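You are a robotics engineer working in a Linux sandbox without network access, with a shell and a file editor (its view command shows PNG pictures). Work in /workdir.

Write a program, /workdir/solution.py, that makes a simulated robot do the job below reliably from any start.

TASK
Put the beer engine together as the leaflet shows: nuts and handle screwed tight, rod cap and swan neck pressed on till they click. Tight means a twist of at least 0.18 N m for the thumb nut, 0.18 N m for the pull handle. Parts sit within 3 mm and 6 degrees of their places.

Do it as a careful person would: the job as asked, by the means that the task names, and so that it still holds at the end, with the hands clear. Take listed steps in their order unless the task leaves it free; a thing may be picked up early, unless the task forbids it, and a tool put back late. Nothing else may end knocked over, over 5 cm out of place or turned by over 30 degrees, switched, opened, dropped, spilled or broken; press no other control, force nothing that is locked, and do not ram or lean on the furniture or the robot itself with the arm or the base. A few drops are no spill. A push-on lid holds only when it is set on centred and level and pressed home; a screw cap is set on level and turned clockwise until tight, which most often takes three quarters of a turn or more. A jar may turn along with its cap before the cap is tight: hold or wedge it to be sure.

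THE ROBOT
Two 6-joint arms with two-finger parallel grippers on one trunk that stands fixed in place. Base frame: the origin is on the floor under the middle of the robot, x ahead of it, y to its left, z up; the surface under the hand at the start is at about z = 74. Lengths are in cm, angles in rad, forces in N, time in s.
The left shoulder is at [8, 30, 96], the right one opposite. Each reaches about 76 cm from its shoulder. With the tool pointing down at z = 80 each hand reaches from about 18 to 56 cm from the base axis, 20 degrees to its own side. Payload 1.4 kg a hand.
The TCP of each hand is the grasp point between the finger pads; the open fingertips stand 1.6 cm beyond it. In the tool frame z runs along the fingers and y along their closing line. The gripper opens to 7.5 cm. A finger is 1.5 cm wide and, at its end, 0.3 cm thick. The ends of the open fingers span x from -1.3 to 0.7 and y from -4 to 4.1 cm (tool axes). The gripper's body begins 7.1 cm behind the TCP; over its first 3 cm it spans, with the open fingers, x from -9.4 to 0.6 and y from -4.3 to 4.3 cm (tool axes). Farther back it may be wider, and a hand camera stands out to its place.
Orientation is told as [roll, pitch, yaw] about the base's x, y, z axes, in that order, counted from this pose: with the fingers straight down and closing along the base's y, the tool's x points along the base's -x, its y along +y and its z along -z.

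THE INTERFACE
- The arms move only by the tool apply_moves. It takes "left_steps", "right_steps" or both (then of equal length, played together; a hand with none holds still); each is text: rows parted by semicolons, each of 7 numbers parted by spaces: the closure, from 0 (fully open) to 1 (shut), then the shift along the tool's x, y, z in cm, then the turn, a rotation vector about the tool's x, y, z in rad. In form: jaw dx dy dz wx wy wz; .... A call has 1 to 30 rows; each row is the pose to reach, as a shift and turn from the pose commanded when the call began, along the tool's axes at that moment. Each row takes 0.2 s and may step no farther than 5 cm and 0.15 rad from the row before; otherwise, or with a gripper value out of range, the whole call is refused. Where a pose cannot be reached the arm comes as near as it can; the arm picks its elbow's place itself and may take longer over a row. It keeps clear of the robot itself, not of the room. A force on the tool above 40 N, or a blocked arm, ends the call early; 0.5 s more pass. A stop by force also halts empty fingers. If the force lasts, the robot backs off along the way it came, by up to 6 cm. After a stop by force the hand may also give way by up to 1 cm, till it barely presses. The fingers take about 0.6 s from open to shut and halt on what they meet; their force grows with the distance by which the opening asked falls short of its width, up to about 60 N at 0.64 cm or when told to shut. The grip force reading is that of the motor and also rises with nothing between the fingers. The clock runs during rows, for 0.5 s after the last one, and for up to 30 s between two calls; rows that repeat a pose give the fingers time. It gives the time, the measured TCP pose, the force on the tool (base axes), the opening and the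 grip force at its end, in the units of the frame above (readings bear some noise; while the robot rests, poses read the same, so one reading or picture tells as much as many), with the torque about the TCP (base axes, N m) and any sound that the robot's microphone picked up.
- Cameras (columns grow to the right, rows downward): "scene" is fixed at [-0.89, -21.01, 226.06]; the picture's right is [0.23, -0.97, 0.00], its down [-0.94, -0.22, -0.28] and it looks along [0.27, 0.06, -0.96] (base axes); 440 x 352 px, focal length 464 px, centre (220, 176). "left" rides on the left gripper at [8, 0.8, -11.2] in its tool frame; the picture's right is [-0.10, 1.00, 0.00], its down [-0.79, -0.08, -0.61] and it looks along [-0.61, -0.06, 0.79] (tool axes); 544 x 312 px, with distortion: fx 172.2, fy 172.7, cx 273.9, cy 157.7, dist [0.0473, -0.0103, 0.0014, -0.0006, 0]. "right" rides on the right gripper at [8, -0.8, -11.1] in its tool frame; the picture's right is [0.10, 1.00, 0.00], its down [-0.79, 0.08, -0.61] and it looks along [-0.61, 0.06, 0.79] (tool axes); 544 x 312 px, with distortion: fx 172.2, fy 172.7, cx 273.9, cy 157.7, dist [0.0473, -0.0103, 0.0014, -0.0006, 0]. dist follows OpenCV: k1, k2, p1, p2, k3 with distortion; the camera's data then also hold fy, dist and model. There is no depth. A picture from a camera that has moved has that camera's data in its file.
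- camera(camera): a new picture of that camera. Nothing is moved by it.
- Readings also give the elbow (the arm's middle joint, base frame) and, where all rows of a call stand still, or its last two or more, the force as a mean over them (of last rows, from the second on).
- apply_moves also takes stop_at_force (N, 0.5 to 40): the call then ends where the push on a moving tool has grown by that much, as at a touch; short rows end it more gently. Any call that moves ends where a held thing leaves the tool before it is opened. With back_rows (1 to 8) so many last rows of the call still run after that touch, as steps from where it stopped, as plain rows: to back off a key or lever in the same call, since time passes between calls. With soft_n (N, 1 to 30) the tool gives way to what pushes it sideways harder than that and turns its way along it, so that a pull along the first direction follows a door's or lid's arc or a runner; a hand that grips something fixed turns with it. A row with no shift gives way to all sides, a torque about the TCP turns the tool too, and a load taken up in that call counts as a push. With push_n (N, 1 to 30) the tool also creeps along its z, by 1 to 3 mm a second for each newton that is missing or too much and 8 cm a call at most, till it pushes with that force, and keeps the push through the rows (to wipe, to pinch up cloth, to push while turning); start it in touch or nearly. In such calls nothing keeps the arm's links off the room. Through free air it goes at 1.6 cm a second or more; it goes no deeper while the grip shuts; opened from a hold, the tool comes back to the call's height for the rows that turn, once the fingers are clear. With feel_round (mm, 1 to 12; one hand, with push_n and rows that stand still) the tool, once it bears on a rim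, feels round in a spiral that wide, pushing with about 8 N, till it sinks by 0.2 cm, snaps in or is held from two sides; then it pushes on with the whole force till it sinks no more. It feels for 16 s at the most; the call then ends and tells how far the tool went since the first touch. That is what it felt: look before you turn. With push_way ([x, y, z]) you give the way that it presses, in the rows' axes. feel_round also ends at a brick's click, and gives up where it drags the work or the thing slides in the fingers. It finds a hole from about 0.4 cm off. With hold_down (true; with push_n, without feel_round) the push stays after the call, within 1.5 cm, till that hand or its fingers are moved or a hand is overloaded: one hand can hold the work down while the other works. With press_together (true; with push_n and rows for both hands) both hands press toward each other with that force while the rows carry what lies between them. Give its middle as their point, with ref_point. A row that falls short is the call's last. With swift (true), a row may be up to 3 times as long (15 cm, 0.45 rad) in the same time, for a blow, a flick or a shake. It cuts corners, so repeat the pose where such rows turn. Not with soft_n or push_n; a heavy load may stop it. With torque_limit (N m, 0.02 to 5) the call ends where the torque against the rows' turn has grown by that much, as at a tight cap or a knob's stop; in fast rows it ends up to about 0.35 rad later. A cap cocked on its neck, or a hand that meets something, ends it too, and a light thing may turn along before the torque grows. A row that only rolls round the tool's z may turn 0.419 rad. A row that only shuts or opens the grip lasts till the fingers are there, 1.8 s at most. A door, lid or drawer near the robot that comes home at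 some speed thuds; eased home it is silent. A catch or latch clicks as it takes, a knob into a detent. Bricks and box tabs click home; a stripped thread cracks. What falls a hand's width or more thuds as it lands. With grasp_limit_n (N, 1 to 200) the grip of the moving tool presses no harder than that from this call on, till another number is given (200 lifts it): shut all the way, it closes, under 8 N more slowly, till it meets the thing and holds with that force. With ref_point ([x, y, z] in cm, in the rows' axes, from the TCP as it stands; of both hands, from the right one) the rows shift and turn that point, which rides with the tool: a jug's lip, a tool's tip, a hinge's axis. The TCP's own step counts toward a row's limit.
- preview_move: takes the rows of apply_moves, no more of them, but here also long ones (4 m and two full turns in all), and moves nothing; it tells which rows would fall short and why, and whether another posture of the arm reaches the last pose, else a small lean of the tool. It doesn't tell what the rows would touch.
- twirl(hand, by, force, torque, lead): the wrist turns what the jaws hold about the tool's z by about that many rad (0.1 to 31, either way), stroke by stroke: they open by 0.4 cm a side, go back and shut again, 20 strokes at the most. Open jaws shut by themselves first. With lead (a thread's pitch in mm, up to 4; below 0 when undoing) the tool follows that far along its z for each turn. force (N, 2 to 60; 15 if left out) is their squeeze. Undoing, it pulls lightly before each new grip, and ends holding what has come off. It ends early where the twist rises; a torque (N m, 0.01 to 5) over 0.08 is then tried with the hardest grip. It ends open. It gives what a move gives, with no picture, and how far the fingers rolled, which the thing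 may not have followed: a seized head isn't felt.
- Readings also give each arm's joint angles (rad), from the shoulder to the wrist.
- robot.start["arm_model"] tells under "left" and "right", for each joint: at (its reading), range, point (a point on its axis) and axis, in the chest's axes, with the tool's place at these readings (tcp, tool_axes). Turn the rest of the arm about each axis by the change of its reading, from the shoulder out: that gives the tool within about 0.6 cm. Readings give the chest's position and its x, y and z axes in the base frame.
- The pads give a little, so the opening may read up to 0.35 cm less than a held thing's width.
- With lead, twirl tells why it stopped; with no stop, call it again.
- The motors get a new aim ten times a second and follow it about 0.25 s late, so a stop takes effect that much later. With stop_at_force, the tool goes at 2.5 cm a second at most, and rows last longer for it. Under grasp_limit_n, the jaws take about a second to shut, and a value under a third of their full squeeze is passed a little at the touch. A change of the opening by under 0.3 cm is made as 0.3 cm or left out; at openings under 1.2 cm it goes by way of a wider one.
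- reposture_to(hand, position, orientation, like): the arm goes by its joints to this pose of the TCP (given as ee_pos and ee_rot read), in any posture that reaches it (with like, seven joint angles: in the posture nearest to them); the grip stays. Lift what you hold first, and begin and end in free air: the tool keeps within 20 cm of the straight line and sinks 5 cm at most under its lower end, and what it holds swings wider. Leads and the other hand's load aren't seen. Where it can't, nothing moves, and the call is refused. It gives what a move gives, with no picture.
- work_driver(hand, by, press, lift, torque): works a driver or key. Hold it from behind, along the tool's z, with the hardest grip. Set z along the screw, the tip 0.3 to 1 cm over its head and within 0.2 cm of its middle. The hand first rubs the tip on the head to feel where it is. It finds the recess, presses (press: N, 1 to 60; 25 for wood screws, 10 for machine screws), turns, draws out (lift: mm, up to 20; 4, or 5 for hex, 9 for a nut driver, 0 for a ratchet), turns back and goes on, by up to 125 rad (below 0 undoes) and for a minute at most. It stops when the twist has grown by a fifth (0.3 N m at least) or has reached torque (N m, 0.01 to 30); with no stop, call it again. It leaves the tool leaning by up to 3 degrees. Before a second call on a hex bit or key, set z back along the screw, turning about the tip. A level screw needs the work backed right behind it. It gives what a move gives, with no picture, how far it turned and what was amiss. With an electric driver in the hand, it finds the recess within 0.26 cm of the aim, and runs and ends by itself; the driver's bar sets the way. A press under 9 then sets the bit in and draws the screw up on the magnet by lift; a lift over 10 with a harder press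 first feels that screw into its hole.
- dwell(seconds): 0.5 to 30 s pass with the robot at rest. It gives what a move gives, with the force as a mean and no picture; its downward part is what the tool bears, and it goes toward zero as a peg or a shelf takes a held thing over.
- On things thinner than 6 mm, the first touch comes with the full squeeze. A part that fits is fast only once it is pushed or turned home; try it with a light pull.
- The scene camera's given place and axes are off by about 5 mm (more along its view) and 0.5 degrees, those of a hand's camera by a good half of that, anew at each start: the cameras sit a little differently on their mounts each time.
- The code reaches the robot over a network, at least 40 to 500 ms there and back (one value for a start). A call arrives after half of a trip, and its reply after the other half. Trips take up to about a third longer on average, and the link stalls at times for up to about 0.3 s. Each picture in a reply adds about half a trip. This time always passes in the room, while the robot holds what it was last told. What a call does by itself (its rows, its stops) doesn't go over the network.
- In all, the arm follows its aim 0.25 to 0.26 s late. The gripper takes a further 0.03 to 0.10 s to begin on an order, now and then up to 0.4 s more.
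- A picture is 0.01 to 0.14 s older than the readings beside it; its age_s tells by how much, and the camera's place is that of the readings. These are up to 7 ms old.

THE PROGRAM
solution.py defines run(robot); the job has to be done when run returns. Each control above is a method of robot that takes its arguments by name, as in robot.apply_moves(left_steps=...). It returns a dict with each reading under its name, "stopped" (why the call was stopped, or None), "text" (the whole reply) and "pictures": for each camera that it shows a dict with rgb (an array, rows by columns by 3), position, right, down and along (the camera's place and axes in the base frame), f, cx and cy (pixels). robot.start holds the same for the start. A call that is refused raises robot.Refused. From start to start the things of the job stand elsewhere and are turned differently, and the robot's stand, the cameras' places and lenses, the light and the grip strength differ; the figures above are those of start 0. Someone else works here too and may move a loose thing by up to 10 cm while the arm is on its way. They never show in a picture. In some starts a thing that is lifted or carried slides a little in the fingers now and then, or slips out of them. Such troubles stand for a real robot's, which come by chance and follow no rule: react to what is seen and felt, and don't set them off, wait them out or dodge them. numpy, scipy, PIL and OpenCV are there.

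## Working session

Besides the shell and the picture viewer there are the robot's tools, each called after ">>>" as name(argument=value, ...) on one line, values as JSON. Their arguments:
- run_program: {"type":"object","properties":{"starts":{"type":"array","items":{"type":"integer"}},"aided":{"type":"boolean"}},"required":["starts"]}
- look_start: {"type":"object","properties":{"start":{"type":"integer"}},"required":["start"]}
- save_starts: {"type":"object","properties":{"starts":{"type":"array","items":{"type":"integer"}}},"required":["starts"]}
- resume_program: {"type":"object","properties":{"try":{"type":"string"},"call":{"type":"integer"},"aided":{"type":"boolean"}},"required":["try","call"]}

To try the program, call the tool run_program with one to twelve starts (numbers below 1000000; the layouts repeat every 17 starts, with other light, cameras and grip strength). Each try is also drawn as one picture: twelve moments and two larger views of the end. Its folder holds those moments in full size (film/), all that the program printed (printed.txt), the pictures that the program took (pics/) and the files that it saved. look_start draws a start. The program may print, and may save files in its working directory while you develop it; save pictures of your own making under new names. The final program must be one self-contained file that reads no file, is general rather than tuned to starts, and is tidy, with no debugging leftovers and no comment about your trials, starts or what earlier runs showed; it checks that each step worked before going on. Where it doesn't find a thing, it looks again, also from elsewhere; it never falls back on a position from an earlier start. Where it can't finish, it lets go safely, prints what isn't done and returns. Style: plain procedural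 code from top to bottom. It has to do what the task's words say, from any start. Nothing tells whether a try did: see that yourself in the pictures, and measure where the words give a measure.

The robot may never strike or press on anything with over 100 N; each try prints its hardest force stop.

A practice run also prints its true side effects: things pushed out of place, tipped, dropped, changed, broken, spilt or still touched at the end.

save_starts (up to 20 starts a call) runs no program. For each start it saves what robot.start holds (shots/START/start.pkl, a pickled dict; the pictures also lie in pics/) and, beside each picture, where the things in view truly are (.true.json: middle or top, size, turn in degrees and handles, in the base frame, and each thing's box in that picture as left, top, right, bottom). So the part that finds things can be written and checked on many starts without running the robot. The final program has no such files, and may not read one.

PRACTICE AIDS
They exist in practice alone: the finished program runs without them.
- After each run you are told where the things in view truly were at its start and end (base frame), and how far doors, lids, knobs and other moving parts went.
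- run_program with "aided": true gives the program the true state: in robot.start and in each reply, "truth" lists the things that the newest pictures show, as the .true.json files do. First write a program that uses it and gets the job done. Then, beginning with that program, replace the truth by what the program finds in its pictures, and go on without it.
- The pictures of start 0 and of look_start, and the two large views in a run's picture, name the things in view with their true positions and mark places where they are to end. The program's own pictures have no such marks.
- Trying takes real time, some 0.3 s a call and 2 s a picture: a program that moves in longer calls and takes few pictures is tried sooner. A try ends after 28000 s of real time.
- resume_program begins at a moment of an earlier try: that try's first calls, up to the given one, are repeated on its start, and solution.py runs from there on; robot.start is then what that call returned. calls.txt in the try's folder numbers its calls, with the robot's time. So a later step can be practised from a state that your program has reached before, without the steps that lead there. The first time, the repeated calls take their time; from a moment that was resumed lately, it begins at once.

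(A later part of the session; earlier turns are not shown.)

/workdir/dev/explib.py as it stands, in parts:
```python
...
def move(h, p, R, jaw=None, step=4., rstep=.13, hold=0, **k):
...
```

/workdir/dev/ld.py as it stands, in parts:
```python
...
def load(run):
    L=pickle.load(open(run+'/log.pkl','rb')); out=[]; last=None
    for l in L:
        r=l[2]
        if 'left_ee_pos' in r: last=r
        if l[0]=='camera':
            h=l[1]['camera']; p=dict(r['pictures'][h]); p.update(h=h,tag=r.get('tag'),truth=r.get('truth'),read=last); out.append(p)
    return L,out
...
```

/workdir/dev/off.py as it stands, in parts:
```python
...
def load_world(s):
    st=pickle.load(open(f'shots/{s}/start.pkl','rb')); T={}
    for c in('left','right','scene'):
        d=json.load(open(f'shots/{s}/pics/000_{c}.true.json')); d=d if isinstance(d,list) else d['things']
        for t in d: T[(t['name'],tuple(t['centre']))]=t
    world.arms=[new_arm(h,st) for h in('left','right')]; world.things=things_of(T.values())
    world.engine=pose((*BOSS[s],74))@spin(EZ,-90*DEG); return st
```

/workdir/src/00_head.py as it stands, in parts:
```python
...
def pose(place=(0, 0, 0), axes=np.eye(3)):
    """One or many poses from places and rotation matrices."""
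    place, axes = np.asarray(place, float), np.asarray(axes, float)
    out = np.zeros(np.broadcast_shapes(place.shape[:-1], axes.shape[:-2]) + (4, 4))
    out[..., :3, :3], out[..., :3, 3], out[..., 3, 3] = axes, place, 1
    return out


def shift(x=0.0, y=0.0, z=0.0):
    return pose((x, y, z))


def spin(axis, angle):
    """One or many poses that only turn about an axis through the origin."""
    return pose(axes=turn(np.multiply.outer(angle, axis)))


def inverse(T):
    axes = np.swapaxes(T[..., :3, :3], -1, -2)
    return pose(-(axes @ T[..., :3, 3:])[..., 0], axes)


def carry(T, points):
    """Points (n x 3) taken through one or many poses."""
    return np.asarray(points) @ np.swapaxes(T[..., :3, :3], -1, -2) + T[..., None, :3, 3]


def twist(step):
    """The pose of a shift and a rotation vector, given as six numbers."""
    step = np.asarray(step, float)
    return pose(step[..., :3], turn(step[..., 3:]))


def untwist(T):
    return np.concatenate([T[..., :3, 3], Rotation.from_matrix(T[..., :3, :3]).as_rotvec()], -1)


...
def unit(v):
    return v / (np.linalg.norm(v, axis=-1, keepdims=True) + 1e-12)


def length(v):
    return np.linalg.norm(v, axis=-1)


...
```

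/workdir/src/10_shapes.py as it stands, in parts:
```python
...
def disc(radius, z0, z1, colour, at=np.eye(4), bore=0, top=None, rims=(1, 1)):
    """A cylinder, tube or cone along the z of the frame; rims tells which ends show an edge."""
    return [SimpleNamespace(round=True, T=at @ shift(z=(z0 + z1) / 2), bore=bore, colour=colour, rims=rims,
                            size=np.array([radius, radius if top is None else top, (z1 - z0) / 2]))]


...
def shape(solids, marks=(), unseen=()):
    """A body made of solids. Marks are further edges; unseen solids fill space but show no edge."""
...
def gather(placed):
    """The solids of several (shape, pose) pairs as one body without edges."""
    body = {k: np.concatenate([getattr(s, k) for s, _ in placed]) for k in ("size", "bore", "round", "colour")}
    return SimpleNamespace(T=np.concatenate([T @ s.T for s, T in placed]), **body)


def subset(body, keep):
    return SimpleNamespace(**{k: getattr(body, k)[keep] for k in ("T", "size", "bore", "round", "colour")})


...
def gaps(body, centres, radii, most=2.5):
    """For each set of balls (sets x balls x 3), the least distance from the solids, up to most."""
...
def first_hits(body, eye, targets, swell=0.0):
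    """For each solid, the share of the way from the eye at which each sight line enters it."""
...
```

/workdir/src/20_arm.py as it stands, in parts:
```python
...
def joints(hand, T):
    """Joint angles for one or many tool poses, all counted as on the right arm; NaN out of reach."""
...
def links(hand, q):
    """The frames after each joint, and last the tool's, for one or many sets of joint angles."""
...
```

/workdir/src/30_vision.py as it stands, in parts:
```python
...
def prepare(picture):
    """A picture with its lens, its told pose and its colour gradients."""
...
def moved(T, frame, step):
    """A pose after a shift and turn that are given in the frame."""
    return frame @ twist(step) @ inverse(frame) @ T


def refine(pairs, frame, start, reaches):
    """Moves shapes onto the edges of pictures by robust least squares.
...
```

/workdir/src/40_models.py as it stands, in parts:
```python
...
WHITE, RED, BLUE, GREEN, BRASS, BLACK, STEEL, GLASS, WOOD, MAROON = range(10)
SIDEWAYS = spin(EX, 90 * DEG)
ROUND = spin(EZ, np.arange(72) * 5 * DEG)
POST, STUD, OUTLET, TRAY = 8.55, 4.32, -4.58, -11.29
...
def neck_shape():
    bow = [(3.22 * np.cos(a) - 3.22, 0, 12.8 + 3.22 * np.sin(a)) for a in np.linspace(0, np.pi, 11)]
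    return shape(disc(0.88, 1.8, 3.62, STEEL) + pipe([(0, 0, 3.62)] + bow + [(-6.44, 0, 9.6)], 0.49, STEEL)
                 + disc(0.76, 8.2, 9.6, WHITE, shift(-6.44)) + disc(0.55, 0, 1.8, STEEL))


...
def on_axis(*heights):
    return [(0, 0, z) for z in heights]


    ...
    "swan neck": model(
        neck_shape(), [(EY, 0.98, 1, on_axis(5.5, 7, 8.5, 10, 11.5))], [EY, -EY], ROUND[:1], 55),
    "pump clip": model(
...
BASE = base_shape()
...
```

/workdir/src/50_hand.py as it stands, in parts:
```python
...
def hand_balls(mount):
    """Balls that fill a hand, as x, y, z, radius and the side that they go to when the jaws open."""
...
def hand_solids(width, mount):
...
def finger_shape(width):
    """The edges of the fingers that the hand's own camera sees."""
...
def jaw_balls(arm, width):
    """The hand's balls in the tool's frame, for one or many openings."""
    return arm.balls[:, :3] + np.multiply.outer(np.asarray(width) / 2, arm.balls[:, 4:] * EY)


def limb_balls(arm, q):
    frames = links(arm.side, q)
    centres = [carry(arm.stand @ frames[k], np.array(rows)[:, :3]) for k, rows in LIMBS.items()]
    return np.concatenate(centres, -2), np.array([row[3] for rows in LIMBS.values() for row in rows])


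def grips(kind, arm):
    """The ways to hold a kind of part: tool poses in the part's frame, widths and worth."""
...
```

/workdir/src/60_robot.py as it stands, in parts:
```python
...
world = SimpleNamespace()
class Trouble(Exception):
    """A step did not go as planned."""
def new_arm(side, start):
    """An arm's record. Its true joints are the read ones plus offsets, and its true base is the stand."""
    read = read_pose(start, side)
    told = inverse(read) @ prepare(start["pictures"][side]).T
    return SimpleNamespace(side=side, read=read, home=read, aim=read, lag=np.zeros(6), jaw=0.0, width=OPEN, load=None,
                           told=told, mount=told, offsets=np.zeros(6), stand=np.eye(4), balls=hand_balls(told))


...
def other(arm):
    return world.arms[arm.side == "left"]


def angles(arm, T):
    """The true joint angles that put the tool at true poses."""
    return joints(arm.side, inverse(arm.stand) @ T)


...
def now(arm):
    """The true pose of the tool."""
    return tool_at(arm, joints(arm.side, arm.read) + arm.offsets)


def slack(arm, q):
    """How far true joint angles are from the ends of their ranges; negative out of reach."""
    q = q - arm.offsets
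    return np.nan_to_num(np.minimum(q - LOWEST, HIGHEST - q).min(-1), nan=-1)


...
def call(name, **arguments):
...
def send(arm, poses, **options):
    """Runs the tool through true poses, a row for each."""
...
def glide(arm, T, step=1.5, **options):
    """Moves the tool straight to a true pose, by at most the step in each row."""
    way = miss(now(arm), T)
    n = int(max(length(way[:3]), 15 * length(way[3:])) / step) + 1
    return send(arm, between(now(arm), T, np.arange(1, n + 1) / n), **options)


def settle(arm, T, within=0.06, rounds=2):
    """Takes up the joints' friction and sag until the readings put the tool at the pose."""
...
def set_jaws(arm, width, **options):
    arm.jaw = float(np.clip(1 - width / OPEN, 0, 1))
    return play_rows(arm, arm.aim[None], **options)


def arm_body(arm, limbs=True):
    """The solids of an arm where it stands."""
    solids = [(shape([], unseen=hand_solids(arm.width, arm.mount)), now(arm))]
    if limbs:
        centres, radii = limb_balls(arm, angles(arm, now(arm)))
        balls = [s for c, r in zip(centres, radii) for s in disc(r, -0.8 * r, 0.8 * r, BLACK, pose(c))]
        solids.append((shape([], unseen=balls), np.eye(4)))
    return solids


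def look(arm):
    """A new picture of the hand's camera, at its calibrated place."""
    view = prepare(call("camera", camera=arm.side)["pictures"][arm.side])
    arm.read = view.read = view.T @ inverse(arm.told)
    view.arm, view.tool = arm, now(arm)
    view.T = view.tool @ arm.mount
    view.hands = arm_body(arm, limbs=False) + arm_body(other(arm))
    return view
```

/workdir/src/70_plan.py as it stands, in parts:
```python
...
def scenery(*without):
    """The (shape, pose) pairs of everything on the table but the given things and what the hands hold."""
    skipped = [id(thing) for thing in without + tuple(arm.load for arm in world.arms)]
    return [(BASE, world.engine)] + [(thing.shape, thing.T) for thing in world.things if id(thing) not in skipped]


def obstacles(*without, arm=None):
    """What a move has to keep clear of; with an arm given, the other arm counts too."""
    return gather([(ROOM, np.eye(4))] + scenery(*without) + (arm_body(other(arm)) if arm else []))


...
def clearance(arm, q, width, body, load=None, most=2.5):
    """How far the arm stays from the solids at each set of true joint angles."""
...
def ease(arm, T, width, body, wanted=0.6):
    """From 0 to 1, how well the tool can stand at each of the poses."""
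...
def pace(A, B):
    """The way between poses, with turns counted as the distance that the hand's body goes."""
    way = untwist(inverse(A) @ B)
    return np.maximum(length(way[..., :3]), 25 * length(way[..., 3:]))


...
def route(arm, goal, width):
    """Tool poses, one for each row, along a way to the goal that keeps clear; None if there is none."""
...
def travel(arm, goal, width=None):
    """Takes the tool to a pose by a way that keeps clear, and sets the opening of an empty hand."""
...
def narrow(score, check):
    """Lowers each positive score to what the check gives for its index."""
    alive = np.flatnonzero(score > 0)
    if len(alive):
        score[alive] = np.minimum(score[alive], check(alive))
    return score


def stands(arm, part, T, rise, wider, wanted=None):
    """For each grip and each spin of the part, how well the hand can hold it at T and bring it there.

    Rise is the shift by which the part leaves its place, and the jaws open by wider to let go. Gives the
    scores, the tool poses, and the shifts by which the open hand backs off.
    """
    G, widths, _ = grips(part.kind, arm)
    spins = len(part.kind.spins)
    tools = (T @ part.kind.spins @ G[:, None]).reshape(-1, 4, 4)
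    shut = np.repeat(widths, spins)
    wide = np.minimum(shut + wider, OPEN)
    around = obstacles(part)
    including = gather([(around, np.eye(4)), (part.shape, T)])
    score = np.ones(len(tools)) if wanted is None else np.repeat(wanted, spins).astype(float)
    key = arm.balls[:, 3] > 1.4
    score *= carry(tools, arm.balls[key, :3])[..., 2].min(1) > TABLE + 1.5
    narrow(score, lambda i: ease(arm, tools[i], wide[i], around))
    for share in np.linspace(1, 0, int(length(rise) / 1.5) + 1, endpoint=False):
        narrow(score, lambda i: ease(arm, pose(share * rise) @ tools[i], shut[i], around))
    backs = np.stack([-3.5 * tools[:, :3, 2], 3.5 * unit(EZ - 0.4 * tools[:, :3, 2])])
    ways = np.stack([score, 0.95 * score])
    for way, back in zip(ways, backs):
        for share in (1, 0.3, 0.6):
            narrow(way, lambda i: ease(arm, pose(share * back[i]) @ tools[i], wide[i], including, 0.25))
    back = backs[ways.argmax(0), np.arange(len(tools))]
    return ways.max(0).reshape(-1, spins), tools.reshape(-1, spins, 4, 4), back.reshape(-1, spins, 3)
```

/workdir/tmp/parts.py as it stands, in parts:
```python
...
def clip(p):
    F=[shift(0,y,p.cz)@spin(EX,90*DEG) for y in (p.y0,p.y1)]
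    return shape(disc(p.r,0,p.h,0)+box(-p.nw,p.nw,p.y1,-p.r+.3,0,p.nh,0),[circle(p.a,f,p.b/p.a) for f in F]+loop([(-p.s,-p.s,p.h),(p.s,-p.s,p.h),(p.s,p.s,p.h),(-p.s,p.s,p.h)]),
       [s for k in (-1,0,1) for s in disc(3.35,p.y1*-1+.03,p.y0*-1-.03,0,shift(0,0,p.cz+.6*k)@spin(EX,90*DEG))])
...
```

```bash
cd /workdir && python3 - <<'EOF'
s=open('src/40_models.py').read()
s=s.replace('''neck_shape(), [(EY, 0.98, 1, on_axis(5.5, 7, 8.5, 10, 11.5))], [EY, -EY], ROUND[:1], 55),''','''neck_shape(), [(axis, 0.98, 1, on_axis(6, 8.5, 11)) for axis in ROUND[:36:3, :3, 0]], [EY, -EY], ROUND[:1], 55),''')
open('src/40_models.py','w').write(s)
s=open('src/60_robot.py').read()
s=s.replace('''def arm_body(arm, limbs=True):
    """The solids of an arm where it stands."""
    solids = [(shape([], unseen=hand_solids(arm.width, arm.mount)), now(arm))]
    if limbs:
        centres, radii = limb_balls(arm, angles(arm, now(arm)))
        balls = [s for c, r in zip(centres, radii) for s in disc(r, -0.8 * r, 0.8 * r, BLACK, pose(c))]
        solids.append((shape([], unseen=balls), np.eye(4)))
    return solids
''','''def arm_body(arm, T=None):
    """The solids of a hand and of its arm, with the tool at T or where it stands."""
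    T = now(arm) if T is None else T
    limbs = [s for c, r in zip(*limb_balls(arm, angles(arm, T))) for s in disc(r, -0.8 * r, 0.8 * r, BLACK, pose(c))]
    return [(shape([], unseen=hand_solids(arm.width, arm.mount)), T), (shape([], unseen=limbs), np.eye(4))]
''').replace("arm_body(arm, limbs=False) + arm_body(other(arm))","arm_body(arm)[:1] + arm_body(other(arm))")
s=s.replace("told=told, mount=told, offsets=np.zeros(6), stand=np.eye(4), balls=hand_balls(told))","told=told, mount=told, offsets=np.zeros(6), base=np.eye(4), stand=np.eye(4),\n                           balls=hand_balls(told))")
s=s.replace('''def look(arm):
    """A new picture of the hand's camera, at its calibrated place."""
    view = prepare(call("camera", camera=arm.side)["pictures"][arm.side])
''','''def look(arm, picture=None):
    """A new picture of the hand's camera, at its calibrated place."""
    view = prepare(picture or call("camera", camera=arm.side)["pictures"][arm.side])
''')
open('src/60_robot.py','w').write(s)
s=open('src/70_plan.py').read()
s=s[:s.index('def stands(')]+'''def stands(arm, part, places, chosen, rise, wider, thin=1):
    """For each place of the part and each chosen grip, how well the hand can hold it there and bring it there.

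    Rise is the shift by which the part leaves its place, and the jaws open by wider to let go. Gives the
    scores, the tool poses, and the shifts by which the open hand backs off, each for the best spin of the part.
    """
    G, widths, _ = (column[chosen] for column in grips(part.kind, arm))
    spins = part.kind.spins[::thin] if len(part.kind.spins) > 2 else part.kind.spins
    grid = (len(places), len(G), len(spins))
    tools = (places[:, None, None] @ spins @ G[:, None]).reshape(-1, 4, 4)
    place, grip, _ = np.unravel_index(np.arange(len(tools)), grid)
    shut, wide, around = widths[grip], np.minimum(widths[grip] + wider, OPEN), obstacles(part)
    corners = [(0, 0, 1.4), (-9, 4, -7), (-9, -4, -7), arm.mount[:3, 3], (0, 0, -16)]
    score = 1.0 * (carry(tools, corners)[..., 2].min(1) > TABLE)
    narrow(score, lambda i: ease(arm, tools[i], wide[i], around))
    for share in np.linspace(1, 0, int(length(rise) / 1.5) + 1, endpoint=False):
        narrow(score, lambda i: ease(arm, pose(share * rise) @ tools[i], shut[i], around))

    def backing(i, way):
        backed = pose(way[i]) @ tools[i]
        local = carry(inverse(places[place[i]]) @ backed, jaw_balls(arm, wide[i]))
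        return ease(arm, backed, wide[i], around) * (gaps(part.shape, local, arm.balls[:, 3], 0.2) > 0.12)

    backs = np.stack([-3.5 * tools[:, :3, 2], 3.5 * unit(EZ - 0.4 * tools[:, :3, 2])])
    ways = np.stack([score, 0.95 * score])
    for scores, back in zip(ways, backs):
        for share in (1, 0.25, 0.6):
            narrow(scores, lambda i: backing(i, share * back))
    roomy = ways.max(0) * (1 + 0.05 * np.clip(slack(arm, angles(arm, tools)), 0, 1))
    best = roomy.reshape(grid).argmax(2) + grid[2] * np.arange(grid[0] * grid[1]).reshape(grid[:2])
    return roomy[best], tools[best], backs[ways.argmax(0)[best], best]


def free_spots(part):
    """Places on the table, left, middle and right, with the most room for putting a part down."""
    body, spots = gather(scenery(part)), []
    for y in (24, 0, -24):
        grid = np.array([(x, y + dy, TABLE + 1.5) for x in range(31, 50, 2) for dy in range(-12, 13, 2)])
        room = gaps(body, grid[:, None], 0, 12) - length(part.kind.span[:2]) / 2
        best = np.argmax(np.minimum(room, 5) - 0.08 * length(grid[:, :2] - (39, y)))
        if room[best] > 1:
            spots.append((*grid[best, :2], TABLE))
    return spots


def plan_move(part, seats, rise, wider, rate=None):
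    """The next move of a part toward its seat: straight there, or to a spot where it can be gripped anew.

    Seats are (pose, worth) pairs. The rate may judge the tool poses at the seat further.
    """
    kind, poses = part.kind, np.array([T for T, _ in seats])
    lift = (part.sunk + 2.5) * EZ
    options, values, everything = [], {}, slice(None)
    for arm in world.arms:
        worth = grips(kind, arm)[2] * part.luck.get(arm.side, 1)
        take = [column[0] for column in stands(arm, part, part.T[None], everything, lift, 1.4)]
        put = stands(arm, part, poses, everything, rise, wider)
        score = put[0] * np.array([value for _, value in seats])[:, None] * worth
        if rate:
            score *= rate(arm, put[1], score)
        seat, grip = np.unravel_index(np.argmax(score * take[0]), score.shape)
        values[arm.side] = take, score.max(0), worth
        options.append(((score * take[0])[seat, grip], arm, grip, poses[seat], put[2][seat, grip], True,
                        put[1][seat, grip]))
    ideal = max(seated.max() for _, seated, _ in values.values())
    if max(option[0] for option in options) < 0.35 * ideal:
        options += detours(part, values)
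    score, arm, grip, place, back, final, tool = max(options, key=lambda option: option[0])
    if score <= 0:
        raise Trouble(f"no grip brings the {part.name} to its place")
    take, (G, widths, _) = values[arm.side][0], grips(kind, arm)
    return SimpleNamespace(arm=arm, grip=grip, width=widths[grip], take=take[1][grip], approach=take[2][grip], lift=lift,
                           place=tool @ inverse(G[grip]), G=G[grip], back=back, final=final, score=score)


def detours(part, values):
    """For each arm, the best move to a spot on the table from where one or two more moves reach the seat."""
    kind, places, steady = part.kind, [], []
    for number, rest in enumerate(kind.rests):
        upright = len(kind.spins) > 2 and abs(rest[2, 2]) > 0.99
        for spot in free_spots(part):
            for yaw in ROUND[::72 if upright else 4]:
                places.append(pose(spot) @ yaw @ pose(-(rest @ pose(kind.middle))[:3, 3] * (1, 1, 0)) @ rest)
                steady.append(0.5 if number else 1)
    if not places:
        return []
    tables = []
    for arm in world.arms:
        take, seated, worth = values[arm.side]
        chosen = np.unique([np.argsort(-score)[:90] for score in (take[0] * worth, seated)])
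        chosen = np.union1d(chosen, np.random.default_rng(2).permutation(np.flatnonzero(worth > 0.5))[:60])
        score, tools, backs = stands(arm, part, np.array(places), chosen, 2.5 * EZ, 1.2, 3)
        tables.append((arm, chosen, score * np.array(steady)[:, None], tools, backs))
    onward = np.max([(score * values[arm.side][1][chosen]).max(1) for arm, chosen, score, _, _ in tables], 0)
    further = [(score * (score * onward[:, None]).max(0) * values[arm.side][2][chosen]).max(1)
               for arm, chosen, score, _, _ in tables]
    onward, options = np.maximum(onward, 0.4 * np.max(further, 0)), []
    for arm, chosen, score, tools, backs in tables:
        take, _, worth = values[arm.side]
        total = 0.5 * score * onward[:, None] * np.sqrt(take[0] * worth)[chosen]
        spot, k = np.unravel_index(total.argmax(), total.shape)
        options.append((total[spot, k], arm, chosen[k], places[spot], backs[spot, k], False, tools[spot, k]))
    return options


# ---------------------------------------------------------------- planning looks

def viewpoints(arm, focus, ranges, heights, body, rolls=(0,)):
    """Tool poses that keep clear and show the focus beside the fingers, and the camera's places in them."""
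    around, up, far, aside, below, roll = (a.ravel() for a in np.meshgrid(
        np.arange(-120, 121, 12) * DEG, np.array(heights) * DEG, ranges, np.array([-40, -20, 0, 20, 40]) * DEG,
        np.array([12, 28]) * DEG, np.array(rolls) * DEG))
    eyes = focus - far[:, None] * np.stack([np.cos(around) * np.cos(up), np.sin(around) * np.cos(up), -np.sin(up)], 1)
    tools = spin(EZ, around + aside) @ spin(EY, up - below - 53 * DEG) @ pose(axes=DOWN) @ spin(EZ, roll)
    tools[:, :3, 3] = eyes - tools[:, :3, :3] @ arm.mount[:3, 3]
    u, v, depth = carry(inverse(tools @ arm.mount), [focus])[:, 0].T
    q = angles(arm, tools)
    good = np.flatnonzero((np.abs(u) < 1.05 * depth) & (v > -0.65 * depth) & (v < -0.1 * depth) & (slack(arm, q) > 0.08))
    good = good[clearance(arm, q[good], OPEN, body, most=2.5) >= 2.4] if len(good) else good
    return tools[good], eyes[good]


def cover(view, *without):
    """The solids that may hide things in a view."""
    loads = [(arm.load.shape, now(arm) @ arm.load.in_hand) for arm in world.arms
             if arm.load and not any(arm.load is thing for thing in without)]
    body = gather(view.hands + loads + scenery(*without)[any(thing is BASE for thing in without):])
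    return subset(body, body.colour != GLASS)


def post_watcher(arm, part, T, worker_poses):
    """Takes an arm to where its camera sees the foot of a part at T from another side than the working hand's."""
    worker = other(arm)
    working = [solid for tool in worker_poses for solid in arm_body(worker, tool)] + [(part.shape, T)]
    points = carry(T, part.shape.edges[:, :3][part.shape.edges[:, 2] < part.shape.edges[:, 2].min() + 2.3])
    points, focus = points[::len(points) // 60 + 1], points.mean(0)
    tools, eyes = viewpoints(arm, focus, (15, 19, 24, 30, 38), (8, 20, 33, 48),
                             gather([(obstacles(part), np.eye(4))] + working))
    hiding = gather(scenery(part) + working[:1])
    hiding = subset(hiding, hiding.colour != GLASS)
    depth = unit(focus - (worker_poses[0] @ worker.mount)[:3, 3])
    eyes, index = np.unique(eyes.round(3), axis=0, return_inverse=True)
    shown = np.array([np.mean(first_hits(hiding, eye, points).min(0) > 0.98) for eye in eyes])
    worth = (shown * (0.1 + length(np.cross(unit(focus - eyes), depth)) ** 2) / length(focus - eyes))[index.ravel()]
    worth *= 1 - 0.002 * np.minimum(pace(tools, now(arm)), 100)
    for best in np.argsort(-worth)[:30:6]:
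        rows = route(arm, tools[best], OPEN)
        if rows is not None:
            arm.jaw = 0.0
            return send(arm, rows)
    raise Trouble(f"no view of the {part.name} from the side")
'''
open('src/70_plan.py','w').write(s)
EOF
cat > src/75_calibrate.py <<'EOF'


# ---------------------------------------------------------------- calibration

ARM_DOUBT = np.r_[np.array([0.8, 0.8, 0.8, 3, 3, 3]) * DEG, 0.3, 0.3, 0.3, 0.05, 0.05, 0.05, 0.004, 0.004, 0.004]
ENGINE_DOUBT = np.array([1.5, 1.5, 0, 0, 0, 2.5 * DEG])
SIGHT_DOUBT = np.array([0.13, 0.13, 0.1, 0.005, 0.005, 0.005])


def find_mount(arm, views):
    """Finds how a camera truly sits on its hand from the edges of the fingers."""
    sights = []
    for view in views:
        sights.append((SimpleNamespace(**{**vars(view), "T": arm.told}), None))
    found = fit(sights, finger_shape(OPEN), np.eye(4), arm.told, np.repeat([0.3, 0.005], 3), 4)
    arm.mount = inverse(found.T) @ arm.told
    arm.balls = hand_balls(arm.mount)


def arm_errors(arm, x):
    """An arm's joint offsets, base and camera shift for one or many sets of standard normal numbers.

    The readings are close to the truth in the arm's home pose, which ties the base to the offsets.
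    """
    offsets, base, mount = np.split(x[..., 6:].reshape(x.shape[:-1] + (2, 15))[..., int(arm.side == "right"), :]
                                    * ARM_DOUBT, [6, 9], -1)
    home = links(arm.side, joints(arm.side, arm.home) + offsets)[-1]
    return offsets, pose(base + arm.home[:3, 3] - home[..., :3, 3]), twist(mount)


def engine_from(view, x, engine, mounts):
    """The engine's pose in the frame of the view's camera, by the calibration numbers x."""
    offsets, base, mount = arm_errors(view.arm, x)
    tool = base @ links(view.arm.side, joints(view.arm.side, view.read) + offsets)[-1]
    return inverse(tool @ mounts[view.arm.side] @ mount) @ engine @ twist(x[..., :6] * ENGINE_DOUBT)


def calibrate(views):
    """Finds the engine and the errors of both arms from pictures of the engine; gives how many showed it."""
    engine, mounts = world.engine, {arm.side: arm.mount for arm in world.arms}
    x, doubt, probes, seen = np.zeros(36), np.eye(36), np.vstack([np.zeros(36), 1e-3 * np.eye(36)]), {}
    for number, view in list(enumerate(views)) * 2:
        guesses = engine_from(view, x + probes, engine, mounts)
        slope = untwist(inverse(guesses[0]) @ guesses[1:]).T / 1e-3
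        T = view.T @ guesses[0]
        found = fit([(view, gather(view.hands))], BASE, T, T,
                    np.linalg.cholesky(slope @ doubt @ slope.T + np.diag(SIGHT_DOUBT ** 2)), 5)
        seen.pop(number, None)
        if found.score > 0.3 and found.count > 200:
            seen[number] = inverse(found.T) @ view.T
        for _ in range(3 if seen else 0):
            errors = np.stack([untwist(camera @ engine_from(views[k], x + probes, engine, mounts)) / SIGHT_DOUBT
                               for k, camera in seen.items()], 1)
            errors /= np.sqrt(1 + np.mean(errors[0] ** 2, 1, keepdims=True) / 4 * (len(seen) > 4))
            errors = errors.reshape(len(probes), -1)
            A = (errors[1:] - errors[0]).T / 1e-3
            doubt = np.linalg.inv(A.T @ A + np.eye(36))
            x = x - doubt @ (A.T @ errors[0] + x)
    world.engine = engine @ twist(x[:6] * ENGINE_DOUBT)
    for arm in world.arms:
        arm.offsets, arm.base, mount = arm_errors(arm, x)
        arm.stand, arm.mount = arm.base, arm.mount @ mount
    return [views[k] for k in seen]


def engine_views(arm, count):
    """Pictures of the engine from high up, with the wrist turned in many ways."""
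    tools, eyes = viewpoints(arm, world.engine[:3, 3] + 6 * EZ, (24, 30, 37), (30, 42, 55, 68), obstacles(arm=arm),
                             (-40, 0, 40))
    q = angles(arm, tools) * (2, 1, 1, 1, 1, 0.7)
    near = 1 / length(eyes - world.engine[:3, 3]) ** 2
    chosen = [np.argmax(near / (1 + length(q - np.median(q, 0))))]
    while len(chosen) < count:
        chosen.append(np.argmax(near * length(q[:, None] - q[chosen]).min(1)))
    views = []
    while chosen:
        travel(arm, tools[chosen.pop(np.argmin(pace(tools[chosen], now(arm))))])
        views.append(look(arm))
    return views
EOF
cat > src/80_handle.py <<'EOF'


# ---------------------------------------------------------------- taking and carrying parts

CAMERA_PLAY = np.array([0.12, 0.12, 0.12, 0.004, 0.004, 0.004])
IN_HAND_PLAY = np.array([0.15, 0.04, 0.15, 0.015, 0.05, 0.015])
SEATED_PLAY = np.array([0.08, 0.08, 0.08, 0.006, 0.006, 0.015])


def centre_of(part):
    return pose(carry(part.T, [part.kind.middle])[0])


def sight(views, part, doubt):
    """Finds a resting part near where it is thought to be; gives the fit."""
    play = np.array([doubt, doubt, 0.15, 0.008, 0.008, 0.12 * doubt + 0.02])
    if part.sunk:
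        play[3:5] = 0.025
    return fit([(view, cover(view, part)) for view in views], part.shape, part.T, centre_of(part), play, 5)


def take(part, move):
    """Looks at a part, grips it as planned and lifts it."""
    arm, wide = move.arm, min(move.width + 1.4, OPEN)
    arm.stand, relative = arm.base, inverse(part.T) @ move.take
    before = pose(move.approach) @ move.take
    above = pose([(*(back * move.approach[:2]), up) for up in (7, 5, 3, 0) for back in (0, 0.6, 1.2)]) @ before
    travel(arm, above[np.argmax(ease(arm, above, wide, obstacles(), 1.5) > 0.5)], wide)
    views = [look(arm)]
    found = sight(views, part, 0.6)
    part.T = found.T
    travel(arm, pose(move.approach) @ part.T @ relative)
    views.append(look(arm))
    found = sight(views, part, 0.2)
    part.T = found.T
    goal = part.T @ relative
    glide(arm, pose(0.25 * move.approach) @ goal)
    settle(arm, pose(0.25 * move.approach) @ goal, 0.12, 1)
    glide(arm, goal)
    settle(arm, goal, 0.08, 1)
    set_jaws(arm, 0, grasp_limit_n=part.kind.squeeze)
    if not -0.45 < arm.width - move.width < 0.25:
        raise Trouble(f"the hand shut to {arm.width} cm on the {part.name}")
    arm.load, part.in_hand = part, inverse(move.G)
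    glide(arm, pose(move.lift) @ goal, 1.2)
    part.sunk = 0


def check_load(arm, view):
    """Finds how the part truly sits in the hand."""
    part = arm.load
    found = fit([(view, cover(view, part))], part.shape, view.tool @ part.in_hand, view.tool, IN_HAND_PLAY, 4)
    part.in_hand = inverse(view.tool) @ found.T
    return found


def measure(arm, support=None):
    """Finds both hands, the held part and what it is to sit on, all against the engine, in two new pictures."""
    part, views = arm.load, [look(arm), look(other(arm))]
    part.T = views[0].tool @ part.in_hand
    frame = pose(part.T[:3, 3])

    def play(slot, T, doubt):
        out = np.zeros((6, 24))
        out[:, 6 * slot:6 * slot + 6] = untwist(inverse(frame) @ moved(frame, T, 1e-3 * np.diag(doubt))).T / 1e-3
        return out

    cameras = [play(slot, view.tool, CAMERA_PLAY) for slot, view in enumerate(views)]
    bodies = [(BASE, BASE, world.engine, 0), (part, part.shape, part.T, cameras[0] + play(2, views[0].tool, IN_HAND_PLAY))]
    if support:
        bodies.append((support, support.shape, support.T, play(3, centre_of(support), SEATED_PLAY)))
    pairs = [(view, cover(view, thing), body, T, own - camera)
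             for view, camera in zip(views, cameras) for thing, body, T, own in bodies]
    found = refine(pairs, frame, np.zeros(24), (5, 3.5, 2.5, 1.6, 1.4))
    for view, camera in zip(views, cameras):
        view.arm.stand = moved(view.arm.stand, frame, camera @ found.x)
        view.T = now(view.arm) @ view.arm.mount
    for thing, _, T, own in bodies[1:]:
        thing.T = moved(T, frame, own @ found.x)
    part.in_hand = inverse(now(arm)) @ part.T
    found.views = views
    return found


def put_down(part, move):
    """Sets the held part on the table and lets go."""
    arm = move.arm
    check_load(arm, look(arm))
    goal = move.place @ inverse(part.in_hand)
    travel(arm, shift(z=2) @ goal)
    glide(arm, shift(z=0.5) @ goal)
    settle(arm, shift(z=0.5) @ goal, 0.12, 1)
    glide(arm, shift(z=-0.1) @ goal, 0.3)
    let_go(arm, move, 1.2)
    part.T = move.place


def let_go(arm, move, wider):
    arm.load = None
    set_jaws(arm, min(move.width + wider, OPEN))
    glide(arm, pose(move.back) @ now(arm), 1.0)
EOF
cat > tmp/feas.py <<'EOF'
exec(open('dev/off.py').read())
lean=lambda T,y,z,angs:[(T@shift(0,y,z)@spin(EX,a*DEG)@shift(0,-y,-z),1-a/25) for a in angs]
STEPS=[('sealing ring',[(shift(z=3.75),1)],2,.6),('inlet poppet',[(shift(z=2.37),1)],2.2,.6),('pump cylinder',[(shift(z=2.57),1)],2.5,.8),('piston',[(shift(z=3.8),1)],7.3,.8),('cylinder head',[(shift(z=10.07),1)],6.8,.8),
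('thumb nut',[(shift(0,STUD,11.45),1)],2.2,.7),('thumb nut',[(shift(0,-STUD,11.45),1)],2.2,.7),('gland bush',[(shift(z=10.47),1)],6.3,.7),('rocker arm',[(shift(POST,0,13.4),1)],3.5,.7),('rod cap',[(shift(z=14.3),1)],2.5,.7),('pivot pin',[(shift(0,2.39,14.74)@shift(POST)@SIDEWAYS,1)],5.4,.7),
('drip catcher',lean(shift(TRAY,0,2.07),-2.8,0,(0,5,10,15,20)),2,.7),('swan neck',[(shift(OUTLET,0,10.77),1)],2.8,.8),('pump clip',lean(shift(POST,0,15.75),-2.8,0,(0,5,10)),3.8,.7),('pull handle',[(shift(POST,0,16.9),1)],2.7,.7)]
for s in map(int,sys.argv[1:]):
    load_world(s); out=[]; t0=time.time()
    for t in world.things: t.sunk={'swan neck':1.8,'pull handle':1.4}.get(t.name,0); t.luck={}
    for name,seats,rise,wider in STEPS:
        part=[t for t in world.things if t.name==name and not t.placed][0]; seats=[(world.engine@T,w) for T,w in seats]; txt=''
        for k in range(4):
            try: m=plan_move(part,seats,rise*seats[0][0][:3,2],wider)
            except Trouble: txt+='--'; break
            T=inverse(world.engine)@m.place@m.G; txt+=f"{m.score:.2f}{m.arm.side[0]}"+(f"{np.degrees(np.arccos(np.clip(-T[2,2],-1,1))):.0f}/{np.degrees(np.arctan2(-T[0,2],T[1,2])):.0f}" if m.final else '>')
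            if m.final:
                if name in('drip catcher','pump clip'): txt+=f"[w{m.width} L{np.degrees(np.arccos(min(1,m.place[2,2]))):.0f}]"
                break
            part.T=m.place
        out.append(name.split()[-1][:4]+' '+txt)
        part.T=seats[0][0] if name!='sealing ring' else world.engine@shift(z=2.07); part.placed=True
    print(s,' '.join(out),round(time.time()-t0),flush=True)
EOF
export OMP_NUM_THREADS=1 OPENBLAS_NUM_THREADS=1; (timeout 550 python3 tmp/feas.py 0 2 3 5 7 10 11 14 > tmp/f1.txt 2>&1 &  timeout 550 python3 tmp/feas.py 15 16 1 4 6 8 9 12 13 > tmp/f2.txt 2>&1; wait); cat tmp/f1.txt tmp/f2.txt
```

```text
0 ring 0.51r50/-30 popp 0.79l55/-65 cyli 1.09l65/-25 pist 1.09r50/-15 head 0.90r35/-0 nut 0.87r45/10 nut 0.87r45/-15 bush 0.58l55/-20 arm 1.07r25/-0 cap 0.87r25/20 pin 0.97r51/34 catc 0.93l55/-90[w5.6 L0] neck 1.10r65/30 clip 0.64r41/78[w0.36 L10] hand 1.10r55/-15 13
2 ring 0.49l50/-100 popp 0.79l40/-70 cyli 1.10l40/-25 pist 1.08l30/-40 head 0.99l30/-0 nut 0.85l45/-10 nut 0.86l45/-55 bush 0.66l20/-15 arm 0.55r>1.06l25/-0 cap 0.91l20/-15 pin 0.40l30/0 catc 1.06l40/-90[w5.6 L0] neck 1.09l45/15 clip 0.55r>1.06r60/90[w0.36 L0] hand 1.10l65/-50 19
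3 ring 0.50l60/-45 popp 0.79l55/-65 cyli 1.08l50/-25 pist 1.09l50/-15 head 0.51r>0.97l50/-0 nut 0.84l50/-5 nut 0.87l45/-40 bush 0.60l45/-20 arm 0.53r>1.00r55/-0 cap 0.87l50/-20 pin 0.96r67/46 catc 0.53l41/-78[w5.6 L10] neck 1.10l55/-15 clip 0.35r55/-0[w6.88 L0] hand 1.09r70/25 17
5 ring 0.33r60/-20 popp 0.77l55/-65 cyli 1.09l60/-25 pist 1.08l60/-30 head 0.81r40/-0 nut 0.82r50/5 nut 0.87r45/30 bush 0.60r45/25 arm 0.57r>1.07r40/-0 cap 0.87r50/25 pin 0.40r48/48 catc 0.63l46/-80[w5.6 L10] neck 1.10l60/-15 clip 0.65r61/84[w0.36 L10] hand 1.10r65/10 14
7 ring 0.42l55/-100 popp 0.79l55/-65 cyli 1.09r60/5 pist 1.10r50/-0 head 1.03l50/-0 nut 0.86r50/5 nut 0.84r45/-5 bush 0.61l35/-30 arm 1.08r40/-0 cap 0.89l50/-30 pin 0.40r30/0 catc 1.05l10/-90[w5.6 L0] neck 1.10l60/-30 clip 1.04r55/90[w0.36 L0] hand 1.10r55/15 15
10 ring 0.51l60/-50 popp 0.79l55/-65 cyli 1.10l45/-25 pist 1.09l45/-35 head 0.50r>0.98l50/-0 nut 0.84l50/-5 nut 0.87l45/-65 bush 0.06r>0.59r65/5 arm 0.47r>1.01l50/-0 cap 0.86r50/35 pin 0.96r64/44 catc 1.06l20/-90[w5.6 L0] neck 1.09l55/-15 clip 1.05r50/90[w0.36 L0] hand 1.09r60/25 26
11 ring 0.51r50/-30 popp -- cyli 1.07l65/-25 pist 1.10r35/-0 head 0.97r40/-0 nut 0.87r45/10 nut 0.85r45/-15 bush 0.61r40/-10 arm 1.05r25/-0 cap 0.90r25/20 pin 0.97r51/34 catc 1.04l50/-90[w5.6 L0] neck 1.10r70/45 clip 0.33r>0.63r22/64[w0.36 L10] hand 1.10r55/-15 36
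14 ring 0.50l60/-45 popp 0.79l55/-65 cyli 1.09l50/-25 pist 1.10l50/-15 head 0.51r>0.98l50/-0 nut 0.83l45/-10 nut 0.86l45/-45 bush 0.60l45/-20 arm 0.54r>1.01l50/-0 cap 0.87l50/-20 pin 0.97r67/46 catc 0.62l36/-76[w5.6 L10] neck 1.10l65/-0 clip 0.15r>0.35r55/-0[w6.88 L0] hand 1.09r70/30 19
15 ring 0.50r60/-20 popp 0.35l60/-60 cyli 1.06l70/-25 pist 1.10r50/5 head 1.00r50/-0 nut 0.84r50/5 nut 0.87r45/-10 bush 0.29l>0.61r35/20 arm 0.57r>1.07r40/-0 cap 0.88r50/15 pin 0.97r54/37 catc 0.43l52/-78[w5.6 L15] neck 1.10r70/30 clip 0.36r55/-0[w6.88 L0] hand 1.10r65/-10 19
16 ring 0.50r50/-30 popp 0.31l60/-60 cyli 1.10r55/-10 pist 1.10r50/-5 head 0.49r>0.95r50/-0 nut 0.85r50/5 nut 0.85r45/-15 bush 0.61r35/15 arm 0.56r>1.05r40/-0 cap 0.88r50/10 pin 0.97r51/34 catc 0.56l56/-83[w5.6 L10] neck 1.10r65/30 clip 0.19r>0.36r55/-0[w6.88 L0] hand 1.10r65/-15 15
1 ring 0.23l60/-45 popp 0.79l40/-70 cyli 1.07l25/-20 pist 1.10l30/-45 head 1.03l50/-0 nut 0.85l45/-10 nut 0.84l45/-55 bush 0.63l20/-90 arm 0.46l20/-90 cap 0.92l20/-15 pin 0.40r52/51 catc 1.07l20/-90[w5.6 L0] neck 1.10l50/-0 clip 0.55r>1.06r60/90[w0.36 L0] hand 1.09r65/40 17
4 ring 0.50l60/-50 popp 0.80l55/-65 cyli 1.09l45/-25 pist 1.09r70/40 head 0.38l50/-0 nut 0.84l45/-10 nut 0.87l45/-60 bush 0.61l35/-25 arm 0.81r35/-0 cap 0.89l50/-35 pin 0.96r64/44 catc 1.04l50/-90[w5.6 L0] neck 1.10l55/-0 clip 0.36r55/-0[w6.88 L0] hand 1.09r60/25 15
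6 ring 0.50l55/-50 popp 0.79l55/-65 cyli 1.09l40/-30 pist 1.08l40/-25 head 0.52r>0.99l50/-0 nut 0.86l45/-10 nut 0.87l45/-60 bush 0.61l45/-50 arm 1.05r40/-0 cap 0.87l45/-40 pin 0.40r52/51 catc 1.05l30/-90[w5.6 L0] neck 1.10l50/-0 clip 0.52r30/81[w0.36 L5] hand 1.10r65/30 15
8 ring 0.04r>0.25l30/-40 popp 0.79l55/-65 cyli 1.10l45/-25 pist 1.09l45/-25 head 0.94r50/-0 nut 0.84l50/-5 nut 0.85r50/35 bush 0.61l35/-25 arm 0.56r>1.04r45/-0 cap 0.87l50/-35 pin 0.39r52/51 catc 0.85l35/-83[w5.6 L5] neck 1.10l55/-0 clip 0.97l70/-90[w0.36 L0] hand 1.10r70/20 16
9 ring 0.49r60/-20 popp 0.78l55/-65 cyli 1.09l60/-25 pist 1.09r60/10 head 0.22r>0.97r50/-0 nut 0.63r55/5 nut 0.86r45/30 bush 0.60r45/25 arm 0.56r>1.05r40/-0 cap 0.87r50/25 pin 0.97r61/42 catc 0.60l51/-82[w5.6 L10] neck 1.10l60/-30 clip 0.63r65/85[w0.36 L10] hand 1.09r65/20 16
12 ring 0.48l55/-100 popp 0.77l55/-65 cyli 1.10l45/-25 pist 1.10r60/5 head 1.01r50/-0 nut 0.85l45/-10 nut 0.87r45/5 bush 0.60l35/-30 arm 1.07r35/-0 cap 0.87l50/-50 pin 0.40r30/0 catc 1.06l10/-90[w5.6 L0] neck 1.09l50/-0 clip 1.07r55/90[w0.36 L0] hand 1.09r55/25 15
13 ring 0.49l50/-100 popp 0.80l55/-65 cyli 1.08l40/-30 pist 1.10l40/-30 head 1.03l50/-0 nut 0.85l45/-10 nut 0.84r45/40 bush 0.62l35/-25 arm 0.85r45/-0 cap 0.88l45/-45 pin 0.40r52/51 catc 1.06l10/-90[w5.6 L0] neck 1.10l50/-0 clip 0.65r30/81[w0.36 L5] hand 1.09r65/15 14
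```

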